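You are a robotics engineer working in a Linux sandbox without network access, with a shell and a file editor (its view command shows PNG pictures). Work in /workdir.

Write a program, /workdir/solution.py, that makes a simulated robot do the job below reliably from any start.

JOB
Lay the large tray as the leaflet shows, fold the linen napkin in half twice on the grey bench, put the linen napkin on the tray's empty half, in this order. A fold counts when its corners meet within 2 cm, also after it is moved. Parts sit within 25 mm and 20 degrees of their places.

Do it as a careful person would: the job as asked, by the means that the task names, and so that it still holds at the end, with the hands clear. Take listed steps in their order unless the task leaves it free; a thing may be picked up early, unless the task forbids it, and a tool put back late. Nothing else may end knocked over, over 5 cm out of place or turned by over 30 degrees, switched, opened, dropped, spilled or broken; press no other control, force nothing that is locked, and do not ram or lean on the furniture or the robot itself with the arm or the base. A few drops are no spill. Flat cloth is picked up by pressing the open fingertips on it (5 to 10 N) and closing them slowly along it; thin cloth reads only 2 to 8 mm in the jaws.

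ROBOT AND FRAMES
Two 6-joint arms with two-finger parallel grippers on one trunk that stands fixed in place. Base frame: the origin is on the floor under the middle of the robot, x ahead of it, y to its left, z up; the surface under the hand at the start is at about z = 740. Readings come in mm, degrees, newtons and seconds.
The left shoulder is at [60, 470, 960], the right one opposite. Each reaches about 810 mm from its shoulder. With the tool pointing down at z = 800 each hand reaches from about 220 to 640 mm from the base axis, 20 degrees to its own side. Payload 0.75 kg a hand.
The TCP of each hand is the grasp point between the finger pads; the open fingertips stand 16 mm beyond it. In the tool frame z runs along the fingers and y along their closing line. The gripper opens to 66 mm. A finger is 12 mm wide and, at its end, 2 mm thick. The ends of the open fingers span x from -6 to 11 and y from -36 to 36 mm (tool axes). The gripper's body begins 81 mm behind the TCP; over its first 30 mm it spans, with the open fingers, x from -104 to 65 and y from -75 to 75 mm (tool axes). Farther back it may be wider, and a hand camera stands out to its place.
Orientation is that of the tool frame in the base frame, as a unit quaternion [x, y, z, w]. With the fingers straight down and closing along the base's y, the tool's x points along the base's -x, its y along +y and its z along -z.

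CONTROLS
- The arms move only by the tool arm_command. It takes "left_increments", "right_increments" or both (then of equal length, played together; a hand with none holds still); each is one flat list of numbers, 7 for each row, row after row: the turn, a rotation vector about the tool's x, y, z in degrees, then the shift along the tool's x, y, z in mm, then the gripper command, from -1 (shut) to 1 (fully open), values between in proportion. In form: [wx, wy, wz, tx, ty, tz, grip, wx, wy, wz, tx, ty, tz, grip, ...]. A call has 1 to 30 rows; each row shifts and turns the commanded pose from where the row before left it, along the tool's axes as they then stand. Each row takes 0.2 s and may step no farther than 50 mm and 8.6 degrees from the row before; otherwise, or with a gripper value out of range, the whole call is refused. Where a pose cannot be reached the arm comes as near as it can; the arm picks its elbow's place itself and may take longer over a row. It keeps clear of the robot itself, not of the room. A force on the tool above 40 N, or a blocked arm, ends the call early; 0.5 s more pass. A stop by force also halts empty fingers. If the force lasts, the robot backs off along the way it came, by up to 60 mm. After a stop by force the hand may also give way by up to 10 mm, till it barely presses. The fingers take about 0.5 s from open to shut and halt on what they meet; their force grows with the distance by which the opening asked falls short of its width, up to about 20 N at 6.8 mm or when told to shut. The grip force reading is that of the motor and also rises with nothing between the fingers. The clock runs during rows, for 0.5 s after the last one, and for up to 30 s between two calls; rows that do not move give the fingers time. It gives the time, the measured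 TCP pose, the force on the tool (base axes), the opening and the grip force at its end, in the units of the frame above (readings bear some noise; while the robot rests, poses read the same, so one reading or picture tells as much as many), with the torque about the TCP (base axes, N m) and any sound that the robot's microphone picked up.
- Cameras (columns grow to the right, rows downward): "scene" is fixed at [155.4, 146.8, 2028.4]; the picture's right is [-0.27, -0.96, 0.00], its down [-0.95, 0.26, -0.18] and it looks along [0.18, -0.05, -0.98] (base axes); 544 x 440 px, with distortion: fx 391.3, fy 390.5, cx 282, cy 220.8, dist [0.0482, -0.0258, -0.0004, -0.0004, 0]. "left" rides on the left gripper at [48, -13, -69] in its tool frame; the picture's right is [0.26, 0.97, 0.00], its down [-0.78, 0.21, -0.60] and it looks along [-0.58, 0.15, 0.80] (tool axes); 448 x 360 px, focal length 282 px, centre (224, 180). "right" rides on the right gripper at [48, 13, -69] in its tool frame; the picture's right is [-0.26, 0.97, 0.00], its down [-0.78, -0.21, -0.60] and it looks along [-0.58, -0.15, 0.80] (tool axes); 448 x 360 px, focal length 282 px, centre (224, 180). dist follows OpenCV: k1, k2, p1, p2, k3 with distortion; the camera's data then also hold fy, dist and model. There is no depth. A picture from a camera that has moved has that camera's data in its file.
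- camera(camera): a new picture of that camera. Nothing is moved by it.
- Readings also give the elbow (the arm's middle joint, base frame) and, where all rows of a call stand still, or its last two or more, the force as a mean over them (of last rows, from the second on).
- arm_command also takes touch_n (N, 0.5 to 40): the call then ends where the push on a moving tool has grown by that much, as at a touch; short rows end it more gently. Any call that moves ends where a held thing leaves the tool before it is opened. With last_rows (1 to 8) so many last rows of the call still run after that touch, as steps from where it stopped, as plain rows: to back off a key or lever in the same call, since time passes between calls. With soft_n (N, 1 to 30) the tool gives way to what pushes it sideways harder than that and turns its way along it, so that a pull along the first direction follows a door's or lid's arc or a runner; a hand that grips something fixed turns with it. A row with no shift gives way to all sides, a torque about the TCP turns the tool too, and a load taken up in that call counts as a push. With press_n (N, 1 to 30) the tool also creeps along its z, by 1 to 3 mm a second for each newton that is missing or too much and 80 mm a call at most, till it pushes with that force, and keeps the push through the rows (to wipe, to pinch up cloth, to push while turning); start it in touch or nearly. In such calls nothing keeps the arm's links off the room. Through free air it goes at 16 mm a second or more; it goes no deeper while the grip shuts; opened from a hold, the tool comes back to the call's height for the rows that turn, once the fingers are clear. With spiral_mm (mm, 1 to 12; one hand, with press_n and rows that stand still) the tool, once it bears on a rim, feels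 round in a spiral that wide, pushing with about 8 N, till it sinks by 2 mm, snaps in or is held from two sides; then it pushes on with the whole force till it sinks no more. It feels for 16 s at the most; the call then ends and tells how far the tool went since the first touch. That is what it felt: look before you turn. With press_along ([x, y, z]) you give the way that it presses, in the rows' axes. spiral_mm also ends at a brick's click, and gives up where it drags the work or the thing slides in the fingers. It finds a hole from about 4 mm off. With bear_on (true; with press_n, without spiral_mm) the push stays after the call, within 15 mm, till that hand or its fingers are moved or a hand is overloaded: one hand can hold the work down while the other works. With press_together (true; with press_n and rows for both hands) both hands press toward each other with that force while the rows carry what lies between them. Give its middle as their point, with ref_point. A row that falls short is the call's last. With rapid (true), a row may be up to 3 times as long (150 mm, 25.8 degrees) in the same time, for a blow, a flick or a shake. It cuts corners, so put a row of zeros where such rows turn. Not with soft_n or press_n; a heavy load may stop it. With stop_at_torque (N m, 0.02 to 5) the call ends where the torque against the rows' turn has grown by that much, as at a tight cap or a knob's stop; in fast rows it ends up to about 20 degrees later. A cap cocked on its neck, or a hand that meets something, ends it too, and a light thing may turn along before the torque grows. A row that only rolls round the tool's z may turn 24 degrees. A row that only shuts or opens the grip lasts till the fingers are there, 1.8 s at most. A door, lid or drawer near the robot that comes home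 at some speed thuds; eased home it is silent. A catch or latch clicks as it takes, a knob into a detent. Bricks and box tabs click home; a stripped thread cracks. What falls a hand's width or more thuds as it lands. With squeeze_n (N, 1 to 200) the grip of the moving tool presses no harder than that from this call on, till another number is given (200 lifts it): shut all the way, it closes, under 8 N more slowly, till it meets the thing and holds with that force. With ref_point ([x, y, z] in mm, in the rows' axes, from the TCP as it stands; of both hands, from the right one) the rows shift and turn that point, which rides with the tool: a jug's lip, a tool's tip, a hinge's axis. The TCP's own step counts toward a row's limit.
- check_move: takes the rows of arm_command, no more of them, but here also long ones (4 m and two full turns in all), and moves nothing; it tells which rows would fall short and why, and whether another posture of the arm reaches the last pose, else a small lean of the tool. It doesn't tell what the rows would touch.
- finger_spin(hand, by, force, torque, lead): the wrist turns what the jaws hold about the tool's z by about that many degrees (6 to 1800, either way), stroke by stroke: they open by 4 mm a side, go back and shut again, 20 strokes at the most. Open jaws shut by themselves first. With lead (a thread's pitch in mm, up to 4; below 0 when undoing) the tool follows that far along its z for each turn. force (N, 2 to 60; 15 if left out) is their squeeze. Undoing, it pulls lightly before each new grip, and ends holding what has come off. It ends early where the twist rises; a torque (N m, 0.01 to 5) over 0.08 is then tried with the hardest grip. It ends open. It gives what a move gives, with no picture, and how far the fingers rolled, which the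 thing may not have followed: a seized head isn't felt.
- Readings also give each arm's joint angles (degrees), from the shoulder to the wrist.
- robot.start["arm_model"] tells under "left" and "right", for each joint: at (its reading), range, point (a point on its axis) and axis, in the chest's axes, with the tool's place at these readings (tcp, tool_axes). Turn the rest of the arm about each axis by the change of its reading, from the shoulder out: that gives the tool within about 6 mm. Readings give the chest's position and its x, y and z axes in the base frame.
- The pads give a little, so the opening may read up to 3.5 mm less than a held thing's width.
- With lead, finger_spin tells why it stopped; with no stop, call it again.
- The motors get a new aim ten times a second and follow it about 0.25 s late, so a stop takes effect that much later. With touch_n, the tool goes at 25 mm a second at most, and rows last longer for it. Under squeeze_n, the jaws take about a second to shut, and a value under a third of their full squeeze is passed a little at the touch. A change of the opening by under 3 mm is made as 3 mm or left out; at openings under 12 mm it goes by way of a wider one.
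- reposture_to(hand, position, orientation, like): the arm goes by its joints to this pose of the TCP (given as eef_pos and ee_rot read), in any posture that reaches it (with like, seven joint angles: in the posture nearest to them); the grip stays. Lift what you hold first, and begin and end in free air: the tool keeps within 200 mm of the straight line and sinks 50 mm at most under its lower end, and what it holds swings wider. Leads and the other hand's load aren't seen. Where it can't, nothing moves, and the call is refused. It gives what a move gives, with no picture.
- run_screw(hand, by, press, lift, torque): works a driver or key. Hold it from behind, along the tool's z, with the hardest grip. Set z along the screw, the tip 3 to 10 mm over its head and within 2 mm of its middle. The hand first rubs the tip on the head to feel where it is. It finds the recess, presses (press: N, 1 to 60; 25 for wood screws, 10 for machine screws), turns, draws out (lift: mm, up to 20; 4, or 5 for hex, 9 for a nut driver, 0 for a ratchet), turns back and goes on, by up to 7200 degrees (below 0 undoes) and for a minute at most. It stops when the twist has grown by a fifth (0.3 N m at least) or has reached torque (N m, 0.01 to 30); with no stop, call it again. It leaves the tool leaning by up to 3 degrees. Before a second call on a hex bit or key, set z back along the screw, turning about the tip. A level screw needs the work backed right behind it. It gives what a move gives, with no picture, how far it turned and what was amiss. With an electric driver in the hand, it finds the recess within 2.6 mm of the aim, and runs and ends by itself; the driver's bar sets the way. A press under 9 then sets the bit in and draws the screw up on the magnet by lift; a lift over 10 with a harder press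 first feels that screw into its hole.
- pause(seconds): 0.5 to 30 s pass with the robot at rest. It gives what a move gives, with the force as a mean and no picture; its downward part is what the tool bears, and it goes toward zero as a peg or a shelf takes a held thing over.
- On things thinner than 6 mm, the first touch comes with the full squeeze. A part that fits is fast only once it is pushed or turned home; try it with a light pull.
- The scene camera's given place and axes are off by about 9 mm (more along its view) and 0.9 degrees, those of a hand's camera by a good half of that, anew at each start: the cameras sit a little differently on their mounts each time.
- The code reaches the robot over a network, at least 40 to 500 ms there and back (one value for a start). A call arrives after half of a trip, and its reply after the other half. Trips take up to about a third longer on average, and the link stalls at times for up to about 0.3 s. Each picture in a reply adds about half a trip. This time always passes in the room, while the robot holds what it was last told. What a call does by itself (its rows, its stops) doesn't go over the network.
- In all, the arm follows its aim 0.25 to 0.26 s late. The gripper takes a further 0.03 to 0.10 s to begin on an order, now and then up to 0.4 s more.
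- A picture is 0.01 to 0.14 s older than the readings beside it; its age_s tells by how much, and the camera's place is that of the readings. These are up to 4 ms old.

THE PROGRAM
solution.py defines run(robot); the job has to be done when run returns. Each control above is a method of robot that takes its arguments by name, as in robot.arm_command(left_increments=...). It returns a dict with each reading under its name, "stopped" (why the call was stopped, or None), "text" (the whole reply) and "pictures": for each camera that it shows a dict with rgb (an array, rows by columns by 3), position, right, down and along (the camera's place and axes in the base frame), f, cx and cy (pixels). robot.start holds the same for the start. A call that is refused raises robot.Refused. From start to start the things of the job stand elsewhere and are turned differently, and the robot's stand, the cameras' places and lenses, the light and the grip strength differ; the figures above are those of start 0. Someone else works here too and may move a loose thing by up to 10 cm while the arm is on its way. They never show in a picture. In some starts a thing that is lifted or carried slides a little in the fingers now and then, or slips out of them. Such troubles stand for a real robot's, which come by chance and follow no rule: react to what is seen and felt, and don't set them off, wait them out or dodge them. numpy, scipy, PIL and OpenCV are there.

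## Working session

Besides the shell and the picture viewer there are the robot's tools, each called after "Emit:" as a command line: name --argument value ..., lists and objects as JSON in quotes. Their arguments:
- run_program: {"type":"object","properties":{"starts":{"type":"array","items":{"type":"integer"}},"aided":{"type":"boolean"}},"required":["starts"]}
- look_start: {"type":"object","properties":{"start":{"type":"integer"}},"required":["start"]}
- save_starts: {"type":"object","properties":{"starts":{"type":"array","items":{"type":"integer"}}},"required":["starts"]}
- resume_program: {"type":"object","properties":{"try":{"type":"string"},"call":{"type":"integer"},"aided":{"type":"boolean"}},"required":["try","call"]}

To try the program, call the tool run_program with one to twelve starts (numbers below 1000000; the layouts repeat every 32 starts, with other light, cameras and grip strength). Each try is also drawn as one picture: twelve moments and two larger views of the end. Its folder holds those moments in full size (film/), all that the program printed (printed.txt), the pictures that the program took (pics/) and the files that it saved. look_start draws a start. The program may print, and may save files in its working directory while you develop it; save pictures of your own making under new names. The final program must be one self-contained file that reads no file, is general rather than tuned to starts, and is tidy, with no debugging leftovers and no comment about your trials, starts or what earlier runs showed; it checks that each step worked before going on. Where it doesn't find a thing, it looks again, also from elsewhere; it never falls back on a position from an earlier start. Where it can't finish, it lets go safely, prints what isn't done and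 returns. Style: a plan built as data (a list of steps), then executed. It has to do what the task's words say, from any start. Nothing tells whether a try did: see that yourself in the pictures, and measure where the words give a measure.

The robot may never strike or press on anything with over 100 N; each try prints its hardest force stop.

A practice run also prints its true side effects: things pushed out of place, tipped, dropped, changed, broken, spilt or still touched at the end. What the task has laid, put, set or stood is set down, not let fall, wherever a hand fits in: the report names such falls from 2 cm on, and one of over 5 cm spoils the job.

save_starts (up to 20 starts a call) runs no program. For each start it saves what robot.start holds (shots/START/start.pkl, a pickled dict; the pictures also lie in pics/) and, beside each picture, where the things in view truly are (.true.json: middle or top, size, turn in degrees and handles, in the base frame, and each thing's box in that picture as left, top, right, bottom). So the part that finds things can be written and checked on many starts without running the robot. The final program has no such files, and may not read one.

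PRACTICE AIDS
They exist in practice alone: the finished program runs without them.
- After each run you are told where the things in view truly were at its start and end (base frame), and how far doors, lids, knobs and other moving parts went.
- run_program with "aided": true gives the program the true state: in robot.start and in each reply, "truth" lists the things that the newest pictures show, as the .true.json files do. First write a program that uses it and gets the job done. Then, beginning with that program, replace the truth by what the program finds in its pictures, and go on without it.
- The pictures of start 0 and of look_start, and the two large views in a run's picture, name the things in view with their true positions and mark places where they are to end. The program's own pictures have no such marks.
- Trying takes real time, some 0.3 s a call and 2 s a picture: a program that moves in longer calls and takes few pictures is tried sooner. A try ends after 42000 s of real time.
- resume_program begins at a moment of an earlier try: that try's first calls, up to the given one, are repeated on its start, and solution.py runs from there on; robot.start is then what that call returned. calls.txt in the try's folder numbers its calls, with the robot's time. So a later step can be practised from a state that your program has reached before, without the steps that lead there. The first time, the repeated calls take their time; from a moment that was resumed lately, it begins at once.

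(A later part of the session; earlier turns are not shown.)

```bash
cd /workdir && cat src/d_table.py src/e_dishes.py
```

```text
def park_pose(arm):
    return vec(200, arm.shoulder[1], 1060), tool(0)


def viewpoint(arm, target, blocks, distance, swing, pitch):
    """A pose from which the hand's camera has the target in the open part of its picture."""
    toward = heading(target - arm.shoulder)
    turned, lean, farther = combos((0, -20, 20, -40, 40), range(-25, 60, 5), (0, 50, 100))
    axes = spin(np.cross(Z, polar(toward)), -lean) @ tool(toward + swing + turned, pitch)
    position = target - axes @ unit(arm.mount[1] @ vec(0, -0.15, 1)) * (distance + farther[:, None]) - axes @ arm.mount[0]
    eases = np.minimum(ease(arm, position, axes, blocks) - 3, (position[:, 2] - BENCH_Z - 60) / 4)
    best = np.argmax(np.minimum(eases, ENOUGH) - np.abs(turned) / 20 - np.abs(lean) / 10 - farther / 25)
    return position[best], axes[best]


class Table:
    """What is known about the bench and the things on it, and the ways of looking at them."""

    MIDDLE, REACH = vec(540, -80, BENCH_Z), (310, 660)

    def __init__(self, rig):
        self.rig = rig
        self.tray, self.leaflet, self.saucer, self.cup, self.holder, self.napkin = Tray(), Leaflet(), Saucer(), Cup(), Holder(), Napkin()
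        self.sachet = Sachet(self.holder)
        self.solids = self.leaflet, self.tray, self.saucer, self.cup, self.sachet, self.holder
        self.front = None

    def blocks(self, but=None):
        return [block for thing in self.solids if thing is not but and thing.centre is not None for block in thing.blocks()]

    def level(self, thing, point):
        """The height of what the thing would stand on at this point."""
        tray, saucer = self.tray, self.saucer
        on_tray = thing is not tray and tray.centre is not None and tray.blocks()[0].beside(point) < 0
        on_saucer = thing is self.cup and saucer.centre is not None and gap(point, saucer.centre) < 45
        return BENCH_Z + tray.floor * on_tray + saucer.well * on_saucer

    def free_spots(self, thing):
        """Spots between the arms that have room for the thing, the handiest first."""
        spots = grid((430, 0), (140, 240), 20.0, BENCH_Z)
        radius = thing.size[0] / 2 + 25 * (thing is self.cup)
        room = np.min([spots[:, 0] - self.front, *[block.beside(spots) for block in self.blocks(thing)]], axis=0) - radius
        reach = np.max([gap(spots, arm.shoulder) for arm in self.rig.arms], axis=0)
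        off_cloth = np.minimum(self.napkin.blocks()[0].beside(spots), radius)
        chosen = [spot for spot in [self.tray.spot(-85, 0)] if gap(spot, self.rig.left.shoulder) < 700]
        for index in np.argsort(np.abs(reach - 600) / 3 - np.minimum(room, 60) - np.maximum(off_cloth, 0) / 2):
            if room[index] > 8 and all(gap(spots[index], spot) > 70 for spot in chosen):
                chosen.append(spots[index])
        return chosen[:8]

    def park(self, *arms):
        away = {arm: park_pose(arm) for arm in arms if np.linalg.norm(arm.pose[0] - park_pose(arm)[0]) > 30}
        if away:
            self.rig.travel(away, self.blocks(), rest=2)

    def send(self, arm, pose, opening=66):
        """Takes one hand to a pose in free air, with the other one out of its way."""
        self.park(self.rig.other(arm))
        arm.grip = opening / 33 - 1
        for _ in range(2):
            if not self.rig.travel({arm: pose}, self.blocks(), rest=3):
                return
            self.rig.move(arm, arm.pose[0] + Z * 40)
        raise Trouble(f"the {arm.name} hand met something on its way")

    def look_at(self, point, distance, swing, pitch):
        """A view of the point from the hand that is to work there."""
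        arm = self.rig.right if gap(point, self.rig.right.shoulder) < 700 or point[1] < 0 else self.rig.left
        self.send(arm, viewpoint(arm, point, self.blocks(), distance, swing, pitch))
        return self.rig.look(arm)

    def overview(self):
        self.park(*self.rig.arms)
        return self.rig.look()

    def see(self, thing, view, around, reach):
        return thing.see(view, around, reach, lambda point: self.level(thing, point))

    def spots(self, thing, view, around, reach):
        """Whether the view shows where the thing is, if not yet all about it."""
        before = thing.centre
        self.see(thing, view, around, reach)
        return thing.centre is not before

    def search(self, thing, overview):
        """Looks for a thing all over the bench: in the overview, then from the hands."""
        if self.spots(thing, overview, self.MIDDLE, self.REACH):
            return
        for x, y in ((640, -330), (420, -330), (640, 0), (420, 0), (640, 330), (420, 330)):
            point = vec(x, y, BENCH_Z)
            if self.spots(thing, self.look_at(point, 480, 0, thing.pitches[0]), point, 280):
                return
        raise Trouble(f"the {thing.name} is nowhere to be seen")

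    def locate(self, thing):
        """Takes a close look at a thing, from other sides too, and searches for it if it has gone; returns the view."""
        TAG[0] = "locate " + thing.name  # dev
        for again in (False, True):
            if again:
                self.search(thing, self.overview())
            for swing, pitch in zip((0, 35, -35), thing.pitches):
                view = self.look_at(thing.centre + Z * thing.height / 2, thing.distance, swing, pitch)
                if self.see(thing, view, thing.centre, 130):
                    report(self, thing)  # dev
                    return view
        raise Trouble(f"the {thing.name} cannot be made out")


class Sighting:
    """The napkin's edges in an uncalibrated picture, with the joint angles at which a hand took it."""

    def __init__(self, rig, arm, napkin):
        self.arm, self.angles = arm, arm and arm.angles
        self.view = rig.picture(arm.name if arm else "scene")
        score, centre, yaw = fit(self.view, napkin.edges(), grid(napkin.centre, 130, 20, BENCH_Z), np.arange(0, 90.0, 6), 24, 24)
        self.clear = score > 0.35
        if self.clear:
            points, outs = sides(napkin.outline(centre, napkin.yaw + wrap(yaw - napkin.yaw, 90)), 30)
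            self.trace = register(self.view, napkin.brightness(self.view), points, np.cross(Z, outs), 32)[1]
            self.clear = np.sort(self.trace.good.reshape(4, -1).sum(1))[1] > 5 and self.trace.good.sum() > 45
        note("sighting", score, centre, yaw, self.clear)  # dev

    def calibrated(self, errors):
        return self.arm.calibrated(self.view, self.angles, errors) if self.arm else self.view.shifted(errors)


def fingertips(arm):
    """Points in the tool frame on the outline that the open fingertips show the hand's camera, and the way along it."""
    far = vec((-5.9, 33, -2), (-2.0, 33, 16.2), (8.1, 33, 16.2), (13.9, 33, -2))
    near = vec((15.0, -33, -2), (8.1, -33, 16.4), (-2.3, -33, 16.5), (-4.2, -33, -2))
    starts, ends = (np.r_[far[part], near[part]] * vec(1, arm.side, 1) for part in (slice(0, 3), slice(1, 4)))
    t = np.linspace(0.2, 0.8, 6)[:, None, None]
    return (starts + (ends - starts) * t).reshape(-1, 3), np.tile(unit(ends - starts) * arm.side, (6, 1))


def fit_calibration(rig, napkin, sightings):
    """Joint offsets, camera mounts, the scene camera's place and the napkin's; and each sighting's misfit in pixels."""
    spread = np.r_[np.tile([0.7, 0.3, 0.3, 2.5, 1.5, 3, 5, 5, 5, 0.4, 0.4, 0.4], 2), 6, 6, 10, 0.6, 0.6, 0.6]
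    own = {rig.left: slice(0, 12), rig.right: slice(12, 24), None: slice(24, 30)}
    views = {arm: [s.view for s in sightings if s.arm is arm] for arm in rig.arms}
    fingers = {}

    def misfits(x):
        points = sides(napkin.outline(napkin.centre + vec(*x[30:32], 0), napkin.yaw + x[32]), 30)[0]
        return ([s.trace.misfit(s.calibrated(x[own[s.arm]]), points) for s in sightings]
                + [trace.misfit(arm.mounted(views[arm][0], x[own[arm]]), fingertips(arm)[0]) for arm, trace in fingers.items()])

    def solve(x):
        return least_squares(lambda x: np.concatenate([*misfits(x), x[:30] / spread]), x, loss="soft_l1").x

    x = solve(np.zeros(33))
    note("napkin only", x, [round(np.sqrt(np.mean(m ** 2)), 2) for m in misfits(x)])  # dev
    for arm in rig.arms:
        brightest = np.max([cv2.GaussianBlur(view.rgb.mean(2), (0, 0), 0.7) for view in views[arm]], axis=0)
        trace = register(arm.mounted(views[arm][0], x[own[arm]]), brightest, *fingertips(arm), 6)[1]
        if trace.good.sum() > 27:
            fingers[arm] = trace
    x = solve(x)
    note("with fingers", x, [round(np.sqrt(np.mean(m ** 2)), 2) for m in misfits(x)], [int(t.good.sum()) for t in fingers.values()])  # dev
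    return x, vec(*[np.sqrt(np.mean(m ** 2)) for m in misfits(x)[:len(sightings)]])


def calibrate(table):
    """Finds the errors of both arms and of all cameras from pictures of the napkin lying still."""
    rig, napkin = table.rig, table.napkin
    for _ in range(3):
        overview = table.overview()
        table.search(napkin, overview)
        table.spots(table.leaflet, overview, table.MIDDLE, table.REACH)
        table.park(*rig.arms)
        TAG[0] = "calibrate"  # dev
        sightings = [Sighting(rig, None, napkin)]
        for arm in rig.arms:
            for swing, pitch in ((0, 28), (60, 0), (0, 0), (-60, 0), (20, -18)):
                table.send(arm, viewpoint(arm, napkin.centre, table.blocks(), 400, swing * arm.side, pitch))
                sightings.append(Sighting(rig, arm, napkin))
        table.park(*rig.arms)
        first, last = sightings[0], Sighting(rig, None, napkin)
        if first.clear and last.clear and np.median(np.linalg.norm(first.trace.pixels - last.trace.pixels, axis=1)) > 1.5:
            continue
        sightings = [s for s in sightings if s.clear]
        while all(sum(s.arm is arm for s in sightings) > 2 for arm in rig.arms):
            x, misfits = fit_calibration(rig, napkin, sightings)
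            if misfits.max() < 0.7:
                rig.left.errors, rig.right.errors, rig.scene_error = x[:12], x[12:24], x[24:30]
                napkin.centre, napkin.yaw = napkin.centre + vec(*x[30:32], 0), napkin.yaw + x[32]
                return
            del sightings[misfits.argmax()]
    raise Trouble("the pictures of the napkin do not agree")


def front_edge(table):
    """The x of the bench's front edge: the last long step in brightness between the robot and the tray."""
    tray = table.tray
    nearest = tray.centre[0] - tray.size[0] / 2
    TAG[0] = "front"  # dev
    for aside, pitch in ((60, -25), (-40, -15), (140, -35)):
        view = table.look_at(vec(nearest - 30, tray.centre[1] + aside, BENCH_Z), 330, 0, pitch)
        strip = grid((nearest - 68, tray.centre[1] + aside), (55, 150), 2.5, BENCH_Z).reshape(45, -1, 3)
        light = np.log(sample(view.rgb.mean(2), view.project(strip)) + 4)
        steps = np.abs(np.nan_to_num(np.clip(light[3:] - light[:-3], -0.3, 0.3)).mean(1))
        note("front", strip[np.flatnonzero(steps >= 0.7 * steps.max())[-1], 0, 0], steps.max(), (steps * 100).astype(int))  # dev
        if steps.max() > 0.07:
            return strip[np.flatnonzero(steps > 0.7 * steps.max())[-1], 0, 0] - 3
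    return nearest - 30


def survey(table):
    """Finds every thing, and the front edge of the bench."""
    TAG[0] = "survey"  # dev
    overview = table.overview()
    for thing in table.solids[:-1]:
        table.search(thing, overview)
    table.locate(table.leaflet)
    table.locate(table.tray)
    table.front = front_edge(table)


def lower(rig, arm, pose, touch):
    """Takes a held thing down to the pose, or as far as it goes; a single stop may be just the joints' friction."""
    stalls = 0
    while stalls < 2:
        before = arm.pose[0]
        if not rig.follow({arm: [pose]}, step=6, swing=2.5, rest=2, touch_n=touch):
            break
        stalls = stalls + 1 if np.linalg.norm(arm.pose[0] - pose[0]) > np.linalg.norm(before - pose[0]) - 3 else 0
        note("touch", arm.pose[0] - pose[0], arm.force, stalls, rig.reply["stopped"])  # dev


def hold_eases(arm, thing, holds, centre, yaws, blocks):
    """The ease of each hold (second axis) on a thing at this centre with each heading (first axis)."""
    return ease(arm, *in_frame(holds, centre, yaws[:, None, None]), blocks, thing.parting).min(-1)


class Transfer:
    """One hand's way of taking a thing to a place."""

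    def __init__(self, arm, thing, goal, yaws, blocks):
        self.arm, self.thing, self.goal, self.start = arm, thing, goal, (thing.centre, thing.yaw)
        (taken, liking), (laid, _) = thing.holds(), thing.holds(laid=True)
        taking, putting = hold_eases(arm, thing, taken, thing.centre, vec(thing.yaw), blocks), hold_eases(arm, thing, laid, goal, yaws, blocks)
        ends, turns = np.minimum(taking, putting), wrap(yaws - thing.yaw)
        merit = (np.minimum(taking, ENOUGH) + np.minimum(putting, ENOUGH)) / 2 + liking - np.abs(turns)[:, None] / 120
        pick, detour, bulge = combos(np.argsort(-merit - np.minimum(ends, 5), axis=None)[:24], (0, 1), range(-150, 151, 50))
        yaw, hold = np.unravel_index(pick.astype(int), merit.shape)
        turns = turns[yaw] - 360 * detour * np.sign(turns[yaw])
        t = np.linspace(0, 1, 13)[:, None, None]
        across = np.cross(Z, polar(heading(goal - thing.centre)))
        centres = thing.centre + (goal - X * thing.dock - thing.centre) * t + across * bulge[:, None] * 4 * t * (1 - t)
        lifted, lowered = [[part[hold, 3] for part in poses] for poses in (taken, laid)]
        swing = turn_of(np.swapaxes(lifted[1], 1, 2) @ lowered[1])
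        way = in_frame((lifted[0] + (lowered[0] - lifted[0]) * t, lifted[1] @ np.array([turn(swing * share) for share in t])),
                       centres, thing.yaw + turns * t[..., 0])
        passed = [block for block in blocks if block.top > BENCH_Z + 20 and block.beside(np.array([thing.centre, goal])).min() > 0]
        room = [(block.beside(centres[1:-1]).min(0) - thing.girth + 4) / 2 for block in passed]
        passing = np.min([ease(arm, *way, blocks, thing.parting).min(0), *room], axis=0)
        smooth = np.abs(np.diff(arm.joints(*way), axis=0)).max((0, 2)) < 45
        eases = np.where(smooth, np.minimum(ends[yaw, hold], passing), -99)
        best = np.argmax(np.minimum(eases, 6) + np.minimum(passing, 12) / 2 + merit[yaw, hold] - detour - np.abs(bulge) / 100)
        note("passing", passing[best], ends[yaw, hold][best], bulge[best], detour[best])  # dev
        self.ease, self.yaw = eases[best], yaws[yaw[best]]
        self.taking = list(zip(*in_frame([part[hold[best]] for part in taken], *self.start)))
        self.way = list(zip(*[part[:, best] for part in way]))
        self.putting = list(zip(*in_frame([part[hold[best]] for part in laid], goal, self.yaw)))

    def run(self, rig):
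        """Goes on from the hover pose; whatever happens, it ends with an empty hand above the bench."""
        arm, thing = self.arm, self.thing
        (hover, near, hold, lifted), (clear, away, laid, _) = self.taking, self.putting
        stopped = rig.follow({arm: [hover, near]}, step=20) or rig.follow({arm: [hold]}, step=7)
        if not stopped:
            rig.jaws([arm], 0, rest=4, squeeze_n=thing.squeeze)
        snap(rig, "shut", arm.name); show(rig, "shut", arm)  # dev
        if stopped or not thing.widths[0] < arm.width < thing.widths[1]:
            return self.let_go(rig, near, hover)
        thing.standing = False
        stopped = rig.follow({arm: [lifted]}, step=9, swing=3, rest=0) or rig.follow({arm: self.way[1:]}, step=22, swing=5)
        snap(rig, "over", arm.name); show(rig, "over", arm)  # dev
        if stopped:
            position, axes = arm.pose
            thing.centre = at_height(position, BENCH_Z)
            if arm.width > thing.widths[0] and arm.grip_force > 2:
                lower(rig, arm, (at_height(position, hold[0][2]), axes), thing.touch)
            return self.let_go(rig, (arm.pose[0] - axes[:, 2] * 25, axes), (position - axes[:, 2] * 50 + Z * 30, axes))
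        lower(rig, arm, laid, thing.touch)
        snap(rig, "down", arm.name); show(rig, "down", arm)  # dev
        thing.centre, thing.yaw = self.goal, self.yaw
        return self.let_go(rig, away, clear)

    def let_go(self, rig, *poses):
        rig.jaws([self.arm], self.thing.parting, squeeze_n=200)
        rig.follow({self.arm: poses[:1]}, step=8, rest=0)
        rig.follow({self.arm: poses[1:]}, step=20, rest=0)


def plan_transfer(table, thing, goal, yaw, direct):
    """The transfer that takes a thing to its goal or, where no hand reaches both, to a spot where the other takes over."""
    rig, blocks = table.rig, table.blocks(thing)
    yaws = yaw + np.arange(0, 360, thing.symmetry)
    giver, taker = (min(rig.arms, key=lambda arm: gap(arm.shoulder, point)) for point in (thing.centre, goal))
    best = Transfer(taker, thing, goal, yaws, blocks)
    rating = best.ease + 4.5 * (direct or giver is taker)
    holds, turns = thing.holds(laid=True)[0], thing.yaw + np.arange(0, 360, 30)
    at_goal = hold_eases(taker, thing, holds, goal, yaws, blocks).max(0)
    for spot in table.free_spots(thing):
        if rating > 5:
            break
        onward = np.minimum(hold_eases(taker, thing, holds, spot, turns, blocks), np.minimum(at_goal + 3, ENOUGH)).max(1)
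        if onward.max() > rating:
            first = Transfer(giver, thing, spot, turns[onward > onward.max() - 1], blocks)
            if min(first.ease, onward.max()) > rating:
                best, rating = first, min(first.ease, onward.max())
    if best.ease < 0:
        raise Trouble(f"no hand can take the {thing.name} from where it is")
    return best


def first_amiss(table, parts, leeway):
    """The first of the parts, given as (thing, its place), that is not seen to sit at its place, and that place."""
    *earlier, (latest, _) = parts
    table.locate(latest)
    view = table.locate(table.tray) if table.level(latest, latest.centre) > BENCH_Z else None
    for thing, place in earlier:
        if view and not thing.still_there(view):
            table.locate(thing)
    for thing, place in parts:
        if not thing.sits(*place(table), leeway if thing is latest else 6):
            return thing, *place(table)
    return None


def lay(table, *parts):
    """Sets the last of the parts at its place, and corrects it and the earlier ones till all are seen to sit right."""
    rig, cup, doubted, relayed = table.rig, table.cup, None, {table.sachet}
    for attempt in range(12):
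        amiss = first_amiss(table, parts, np.clip(attempt - 3, 0, 6))
        if not amiss:
            return
        thing, goal, yaw = amiss
        if thing is table.saucer and gap(cup.centre, thing.centre) < 110:
            spots = [spot for spot in (table.tray.spot(-85, 0), *table.free_spots(cup)) if gap(spot, thing.centre) > 145]
            thing, goal, yaw = cup, spots[0], cup.yaw
        transfer = plan_transfer(table, thing, goal, yaw, thing in relayed)
        note("plan", thing.name, transfer.arm.name, transfer.goal, transfer.yaw, "ease", transfer.ease, "tool", transfer.taking[2][1][:, 2].round(2).tolist(), transfer.putting[2][1][:, 2].round(2).tolist())  # dev
        table.send(transfer.arm, transfer.taking[0], thing.opening)
        TAG[0] = "hover " + thing.name  # dev
        if thing.still_there(rig.look(transfer.arm)) or doubted is not None and gap(doubted, thing.centre) < 4:
            transfer.run(rig)
            doubted = None
            relayed |= set() if transfer.goal is goal else {thing}
        else:
            doubted = thing.centre
        if thing is not parts[-1][0]:
            table.locate(thing)
    raise Trouble(f"the {thing.name} does not sit at its place")
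```

```bash
cd /workdir && cat src/b_see.py src/c_things.py
```

```text
def ramp(values, low, high):
    return np.clip((values - low) / (high - low), 0, 1)


def colours(rgb):
    """How green, maroon, wooden, light and like a bright line each pixel is; NaN where the dark robot hides the view."""
    level = np.log(cv2.GaussianBlur(rgb, (0, 0), 0.6) + 4)
    light, tint = level.mean(2), level[..., ::2] - level[..., 1:2]
    plain = (np.linalg.norm(tint, axis=2) < 0.2) & (light > 4.4)
    plain |= not plain.any()
    red, blue = np.moveaxis(tint - np.median(tint[plain], axis=0), 2, 0)
    hidden = ndimage.binary_opening((light < 4.0) & (np.hypot(red, blue) < 0.16), iterations=2)
    disc = cv2.getStructuringElement(cv2.MORPH_ELLIPSE, (11, 11))
    unstriped, lines = cv2.morphologyEx(light, cv2.MORPH_CLOSE, disc), cv2.morphologyEx(light, cv2.MORPH_TOPHAT, disc)
    maps = {"green": ramp(-red - 0.4 * blue, 0.1, 0.3), "maroon": ramp(red, 0.15, 0.35) * ramp(blue, -0.15, 0),
            "wood": ramp(red - 0.5 * blue, 0.15, 0.35), "light": light * 4, "line": ramp(lines, 0.02, 0.1),
            "cloth": np.maximum(unstriped, np.percentile(light[plain], 15)) * 4}
    hidden = ndimage.binary_dilation(hidden, iterations=2)
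    return {name: np.where(hidden, np.nan, values) for name, values in maps.items()}


def grid(centre, reach, cell, z):
    xs, ys = (np.arange(-(r // cell), r // cell + 1) * cell + c for c, r in zip(centre[:2], np.broadcast_to(reach, 2)))
    return np.stack([*np.meshgrid(xs, ys, indexing="ij"), np.full((len(xs), len(ys)), z)], -1).reshape(-1, 3)


def rectangle(length, width, z=0.0):
    return vec((1, 1, 1), (-1, 1, 1), (-1, -1, 1), (1, -1, 1)) * vec(length / 2, width / 2, z)


def sides(corners, count, face=Z):
    """Points on the sides of a polygon that runs counter-clockwise round its face, and the ways out of it there."""
    ends = np.roll(corners, -1, axis=0)
    t = (np.arange(count)[:, None] + 0.5) / count
    points = corners[:, None] * (1 - t) + ends[:, None] * t
    return points.reshape(-1, 3), np.repeat(np.cross(unit(ends - corners), face), count, axis=0)


def circle(radius, z):
    out = polar(np.arange(0, 360, 10.0))
    return out * radius + Z * z, out


def contrast(view, colour, insides, outsides):
    """By how much, from -1 to 1, the colour is stronger at the first points than at the second."""
    inside, outside = (sample(view.colours[colour], view.project(points)) for points in (insides, outsides))
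    return np.nan_to_num(np.clip(inside - outside, -1, 1))


def fit(view, edges, places, yaws, step, slop):
    """Score, place and heading with which edges, given as (points, ways out, colour, weight), match the view best."""
    def score(places, yaw, depth):
        total = 0
        for points, outs, colour, weight in edges:
            shifts = (0, -depth - 6) if colour == "line" else (-depth, depth)
            ends = (places[:, None] + (points + outs * shift) @ spin(Z, yaw).T for shift in shifts)
            total += weight * contrast(view, colour, *ends).mean(1)
        return total / sum(abs(edge[3]) for edge in edges)

    def best(places, yaws, depth):
        scores = np.array([score(places, yaw, depth) for yaw in yaws])
        yaw, place = np.unravel_index(scores.argmax(), scores.shape)
        return scores.max(), places[place], yaws[yaw]

    places = places[np.isfinite(sample(view.rgb, view.project(places))[:, 0])]
    if not len(places):
        return 0.0, None, None
    _, place, yaw = best(places, yaws, step)
    pixel, turns = np.linalg.norm(place - view.origin) / view.lens[0, 0], np.ptp(yaws[:2]) * vec(0, -1, 1, -2, 2)
    for scale in 0.5 ** np.arange(1, 5):
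        _, place, yaw = best(grid(place, 2.1 * step * scale, step * scale, place[2]),
                             np.unique(yaw + turns * scale), max(step * scale, 0.8 * pixel, slop / 2))
    return score(place[None], yaw, max(slop, 1.5 * pixel))[0], place, yaw


class Trace:
    """Where, within reach pixels of an outline, the brightness falls most steeply from its left to its right."""

    def __init__(self, view, brightness, points, tangents, reach):
        pixels = view.project(points)
        ahead = unit(view.project(points + tangents) - pixels + 1e-9)
        self.normals = np.stack([-ahead[:, 1], ahead[:, 0]], 1)
        offsets = np.arange(-reach - 1, reach + 1.01, 0.25)
        profile = sample(brightness, pixels[:, None] + offsets[:, None] * self.normals[:, None])
        fall = np.nan_to_num((profile[:, :-8] - profile[:, 8:]) / np.nan_to_num(profile).max(1, keepdims=True).clip(1))
        peak = fall.argmax(1)
        self.pixels = pixels + offsets[4:-4][peak, None] * self.normals
        self.good = (fall.max(1) > 0.065) & (peak > 0) & (peak < fall.shape[1] - 1)

    def misfit(self, view, points):
        return ((view.project(points) - self.pixels) * self.normals).sum(1)[self.good]


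def register(view, brightness, points, tangents, reach, play=(20, 20, 20, 2, 2, 2)):
    """The view, shifted and turned by about play till an outline up to reach mm off lies on its edges, and their trace."""
    change, reach = np.zeros(6), reach * view.lens[0, 0] / np.linalg.norm(points.mean(0) - view.origin)
    for pixels in (max(4, reach), max(4, reach / 2), max(3, reach / 4), 2):
        trace = Trace(view.shifted(change), brightness, points, tangents, pixels)
        change = least_squares(lambda x: np.r_[trace.misfit(view.shifted(x), points), x / play],
                               change, loss="soft_l1", f_scale=0.4).x
    trace.good[trace.good] = np.abs(trace.misfit(view.shifted(change), points)) < 1.2
    return view.shifted(change), trace


def in_frame(poses, centre, yaw):
    """Takes poses from the own frame of a thing at this place into the base frame."""
    frame = spin(Z, yaw)
    return centre + (frame @ poses[0][..., None])[..., 0], frame @ poses[1]


def stages(*poses):
    """Joins the hover, near, hold and lifted poses of some holds, which are given by their fingertips."""
    tips, axes = (np.stack(np.broadcast_arrays(*part), 1) for part in zip(*poses))
    return tips - axes[..., 2] * TIP, axes


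class Thing:
    """Something on the bench: the middle of its foot and its heading, once it has been seen."""

    centre, yaw, rounding, hollow, symmetry, least = None, 0.0, 0.0, False, 180, 0.4
    distance, pitches, slop, dock, touch, free_turn = 280, (0, -15, 15), 2.5, 0, 24, 0

    def find(self, view, around, reach):
        """Score, foot and heading of what looks most like the thing within reach of a point."""
        return fit(view, self.edges(), grid(around, reach, self.step, around[2]), np.array(self.yaws, float), self.step, self.slop)

    def see(self, view, around, reach, level):
        """Takes the thing's place from a view, if it shows clearly there; level gives the height that it stands on."""
        score, centre, yaw = self.find(view, at_height(around, level(around)), reach)
        note("see", self.name, score, centre, yaw)  # dev
        if score < self.least:
            return False
        if level(centre) != centre[2]:
            _, centre, yaw = self.find(view, at_height(centre, level(centre)), 2 * self.step)
        self.centre = centre
        if len(self.yaws) > 1:
            self.yaw += wrap(yaw - self.yaw, self.symmetry)
        return True

    def still_there(self, view):
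        score, centre, _ = self.find(view, self.centre, 115)
        note("hover", self.name, score, centre - self.centre if score else None)  # dev
        return score > 0.08 and gap(centre, self.centre) < 9

    def sits(self, goal, yaw, leeway):
        askew = abs(wrap(self.yaw - yaw, self.symmetry))
        note("bring", self.name, self.centre, self.yaw, "goal", goal, "off", gap(self.centre, goal), askew)  # dev
        return gap(self.centre, goal) < self.tolerance + leeway and askew <= max(11 + leeway, self.free_turn)

    def blocks(self):
        return [Block(self.centre, self.yaw, self.size, self.centre[2] + self.height, self.rounding, self.hollow)]


class Leaflet(Thing):
    name, size, height, step, yaws, least = "leaflet", (195, 420), 265, 16, range(-24, 25, 4), 0.36
    distance, pitches, slop = 520, (25, 10, 35), 14

    def edges(self):
        """A white sheet that leans back and shows six pictures of the tray."""
        face, foot = spin(Y, -63.0), -X * self.size[0] / 2

        def patch(up, left, height, width, count):
            return sides(foot + (rectangle(height, width) + vec(up, left, 0)) @ face.T, count, face[:, 2])
        pictures = [patch(up, left, 56, 112, 2) for up in (62, 185) for left in (-135, 0, 135)]
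        return [(*patch(148, 0, 297, 420, 8), "light", 1), (*map(np.concatenate, zip(*pictures)), "wood", 3)]

    def blocks(self):
        return [Block(self.centre + polar(self.yaw) * 17 * k, self.yaw, (195 - 34 * k, 420), BENCH_Z + 67 * (k + 1)) for k in range(4)]


class Tray(Thing):
    name, size, height, rounding, hollow, floor = "tray", (266, 381), 16, 70, True, 8
    step, yaws, distance = 14, range(-90, 90, 6), 400

    def edges(self):
        quarter = vec((132, 35, 15), (128, 110, 15), (120, 137, 15), (95, 158, 15), (80, 178, 15), (55, 188, 15))
        half = np.r_[quarter, quarter[::-1] * vec(-1, 1, 1)]
        return [(*sides(np.r_[half, half * vec(-1, -1, 1)], 2), "wood", 1)]

    def spot(self, right, back):
        """A point on the tray's floor, given from its middle."""
        return self.centre + spin(Z, self.yaw) @ vec(back, -right, self.floor)


class Saucer(Thing):
    name, size, height, rounding, well = "saucer", (153, 153), 21, 76, 7
    step, yaws, symmetry, free_turn, least, distance = 10, [0], 30, 180, 0.35, 300
    opening, parting, squeeze, widths, tolerance, girth = 30, 24, 200, (1, 16), 11, 76

    def edges(self):
        return [(*circle(74, 20), "green", 1)]

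    def holds(self, laid=False):
        """One finger slides in under the rim; once lifted, the hand swings down so that the saucer hangs level."""
        around, roll, pitch = combos(range(0, 360, 15), (-90, 90), (50, 42))
        out, axes = polar(around), tool(around + 180, pitch, roll)
        tips = out * 64 + Z * 5.2 + tool(around + 180, pitch + 90)[..., 2] * self.opening / 2
        return stages((tips + out * 50 + Z * 55, axes), (tips + out * 17 + Z * (11 if laid else 3), axes), (tips, axes),
                      (tips + Z * 42, tool(around + 180, 64, roll))), (pitch - 50) / 4


class Cup(Thing):
    name, size, height, rounding = "cup", (104, 104), 63, 52
    step, yaws, symmetry, least, pitches = 6, [0], 360, 0.38, (-12, 18, 0)
    opening, parting, squeeze, widths, tolerance, girth, touch = 36, 24, 200, (1, 12), 9, 56, 8

    def edges(self):
        return [(*circle(50, 62.5), "line", 4), (*circle(52, 61), "light", 1), (*circle(52, 61), "green", -1)]

    def see(self, view, *where):
        """The cup counts as seen only with its handle, whose heading is the cup's."""
        if not super().see(view, *where):
            return False
        yaws, bow = np.arange(0, 360.0, 2), np.radians(np.arange(-90, 91, 15))
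        ring = np.c_[68 + 13 * np.cos(bow), 0 * bow, 37 + 14 * np.sin(bow)]
        points = [self.centre + ring @ np.swapaxes(spin(Z, yaws + aside), 1, 2) for aside in (0, -16, 16)]
        scores = sum(contrast(view, "green", points[0], beside).mean(1) for beside in points[1:]) / 2
        scores = ndimage.gaussian_filter1d(scores, 1.5, mode="wrap")
        note("handle", scores.max(), wrap(yaws[scores.argmax()]))  # dev
        if scores.max() > 0.28:
            self.yaw = wrap(yaws[scores.argmax()])
        return scores.max() > 0.28

    def blocks(self):
        return [*super().blocks(), Block(self.centre + polar(self.yaw) * 65, self.yaw, (40, 14), self.centre[2] + 56, 7)]

    def holds(self, laid=False):
        """The wall is pinched just under the rim, away from the handle."""
        around, roll, skew = combos(range(45, 316, 15), (-90, 90), (-66, -52, -36, -18, 0, 18, 36, 52, 66))
        axes, steep = (tool(around + 180, 13, roll) @ spin(Y, angle) for angle in (skew, np.clip(skew, -36, 36)))
        tips = polar(around) * 47.5 + Z * 55 + axes[..., 2] * TIP
        return stages((tips - steep[..., 2] * 75, axes), (tips - steep[..., 2] * 32, axes), (tips, axes),
                      (tips + Z * (68 if laid else 46), axes)), -np.abs(skew) / 18


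class Holder(Thing):
    name, size, height = "sugar holder", (40, 64), 24


class Sachet(Thing):
    """Its heading runs through its face while it stands in the holder, and along its length once it lies."""

    name, standing = "sugar sachet", True
    step, yaws, least, distance, pitches = 6, range(-90, 90, 12), 0.45, 260, (5, 20, -10)
    opening, parting, squeeze, widths, tolerance, girth, dock = 66, 58, 5, (42, 54), 13, 44, 35

    def __init__(self, holder):
        self.holder = holder

    size = property(lambda self: (6, 50) if self.standing else (72, 50))
    height = property(lambda self: 77 if self.standing else 5)
    hollow = property(lambda self: not self.standing)

    def edges(self):
        if not self.standing:
            return [(*sides(rectangle(*self.size, 3), 8), "maroon", 1)]
        points, outs = sides(vec((0, -25, 24), (0, 25, 24), (0, 25, 77), (0, -25, 77)), 8, X)
        return [(points[12:28], outs[12:28], "maroon", 2), (*sides(rectangle(*self.holder.size, 8), 5), "green", 1)]

    def see(self, view, around, reach, level):
        """It is looked for as it was last known, standing or lying, and then the other way."""
        for _ in range(2):
            if super().see(view, around, reach, level):
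                if self.standing:
                    self.holder.centre, self.holder.yaw = self.centre, self.yaw
                return True
            self.standing = not self.standing
        return False

    def holds(self, laid=False):
        """It is held by its side edges near one end, so that it can swing flat between the fingertips."""
        end, roll, pitch, skew, lean = combos((0, 180), (0, 180), range(5, 56, 10), (0, -10, 10, -20, 20), (25, 35))
        if self.standing and not laid:
            axes = spin(X, skew) @ tool(end, pitch, roll)
            tips, lift = Z * (63 - np.abs(skew[:, None]) * 0.4) + axes[..., 2] * 6, 42
        else:
            axes = tool(end, -lean, roll)
            tips, lift = polar(end) * 20 + Z * 4.5, 50
        fingers = axes[..., 2]
        liking = -np.abs(pitch + lean - 70) / 20 - np.abs(skew) / 5
        return stages((tips - fingers * 75, axes), (tips - fingers * 30, axes), (tips, axes), (tips + Z * lift, axes)), liking


class Napkin(Thing):
    """Its own y points to an open edge; once it is folded twice, its own x points to the second crease."""

    name, height, folds = "napkin", 8, 0
    step, least, slop, distance, pitches = 12, 0.5, 7, 400, (-15, 0, -15)

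    size = property(lambda self: ((NAPKIN_SIDE, NAPKIN_SIDE), (NAPKIN_SIDE, 122), (124, 124))[self.folds])
    symmetry = property(lambda self: 180 if self.folds == 1 else 90)
    yaws = property(lambda self: range(0, self.symmetry, 5))

    def edges(self):
        return [(*sides(rectangle(*self.size, 1), 12), "cloth", 1)]

    def outline(self, centre, yaw):
        """The corners of the napkin's ideal shape at a place."""
        return centre + rectangle(*self.size, 0.5 + self.folds) @ spin(Z, yaw).T

    @staticmethod
    def brightness(view):
        return np.exp(view.colours["cloth"] / 4)

    def see(self, view, *where):
        """Also finds the corners that it really has, its rim where that lies flat and the middles of two opposite sides."""
        if not super().see(view, *where):
            return False
        corners = ideal = self.outline(self.centre, self.yaw)
        for reach in (14, 7, 4):
            points, outs = sides(corners, 20)
            trace = Trace(view, self.brightness(view), points, np.cross(Z, outs), reach * view.lens[0, 0] / self.distance)
            rim = view.onto(trace.pixels, ideal[0, 2])

            def moved(x):
                return ideal + np.c_[x.reshape(4, 2), np.zeros(4)]

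            def misfit(x):
                points, outs = sides(moved(x), 20)
                return np.r_[((points - rim) * outs).sum(1)[trace.good], x / 30, (pdist(moved(x)) - pdist(ideal)) / 12]
            corners = moved(least_squares(misfit, (corners - ideal)[:, :2].ravel(), loss="soft_l1").x)
        to_creases = ((corners[3] - rim) @ polar(self.yaw + vec(-90, 0)).T)[:, :self.folds]
        flat = trace.good & (to_creases > 42).all(1)
        self.corners, self.rim, self.tangents = corners, rim[flat], np.cross(Z, outs)[flat]
        self.waist = np.median(np.where(trace.good[:, None], rim, points).reshape(4, 20, 3)[::2, 7:13], axis=1)
        note("corners", corners[:, :2].round(1).tolist(), trace.good.reshape(4, -1).sum(1))  # dev
        return trace.good.reshape(4, -1).sum(1).min() > 4 and flat.sum() > 9

    def as_seen(self, view, point):
        """Where a hand that has this view finds a point of the napkin; None if the napkin no longer lies there."""
        shifted, trace = register(view, self.brightness(view), self.rim, self.tangents, 10, (20, 20, 3, 0.05, 0.05, 0.5))
        seen = at_height(view.origin + view.axes @ shifted.axes.T @ (point - shifted.origin), point[2])
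        note("as seen", seen - point, int(trace.good.sum()), len(self.rim))  # dev
        return seen if trace.good.sum() > 9 and gap(seen, point) < 7 else None

    def tips(self, view):
        """Of the tips that the layers show at the open corner, the two that lie farthest apart; None if there is none."""
        corner = self.corners[1]
        points = grid(corner, 48, 0.5, corner[2] - 1).reshape(193, 193, 3)
        white = sample(cv2.GaussianBlur(view.rgb.min(2), (0, 0), 0.6) + 0 * view.colours["light"], view.project(points))
        beside, shown = self.blocks()[0].beside(points), np.isfinite(white)
        inside, outside = white[shown & (beside < -8)], white[shown & (beside > 12)]
        if min(len(inside), len(outside)) < 500:
            return None
        parts = ndimage.label(white > (np.median(inside) + np.percentile(outside, 75)) / 2)[0]
        cloth = (parts == np.bincount(parts.ravel(), parts.ravel() > 0).argmax()).astype(np.uint8)
        cloth = ndimage.binary_fill_holes(cv2.morphologyEx(cloth, cv2.MORPH_CLOSE, cv2.getStructuringElement(cv2.MORPH_ELLIPSE, (7, 7))))
        share = ndimage.gaussian_filter(np.where(shown, cloth, np.nan), 6, truncate=2)
        tips = points[cloth & (share < 0.425) & (gap(points, corner) < 36)]
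        across = tips @ polar(self.yaw + 45)
        return tips[[across.argmin(), across.argmax()]] if len(tips) else None
```

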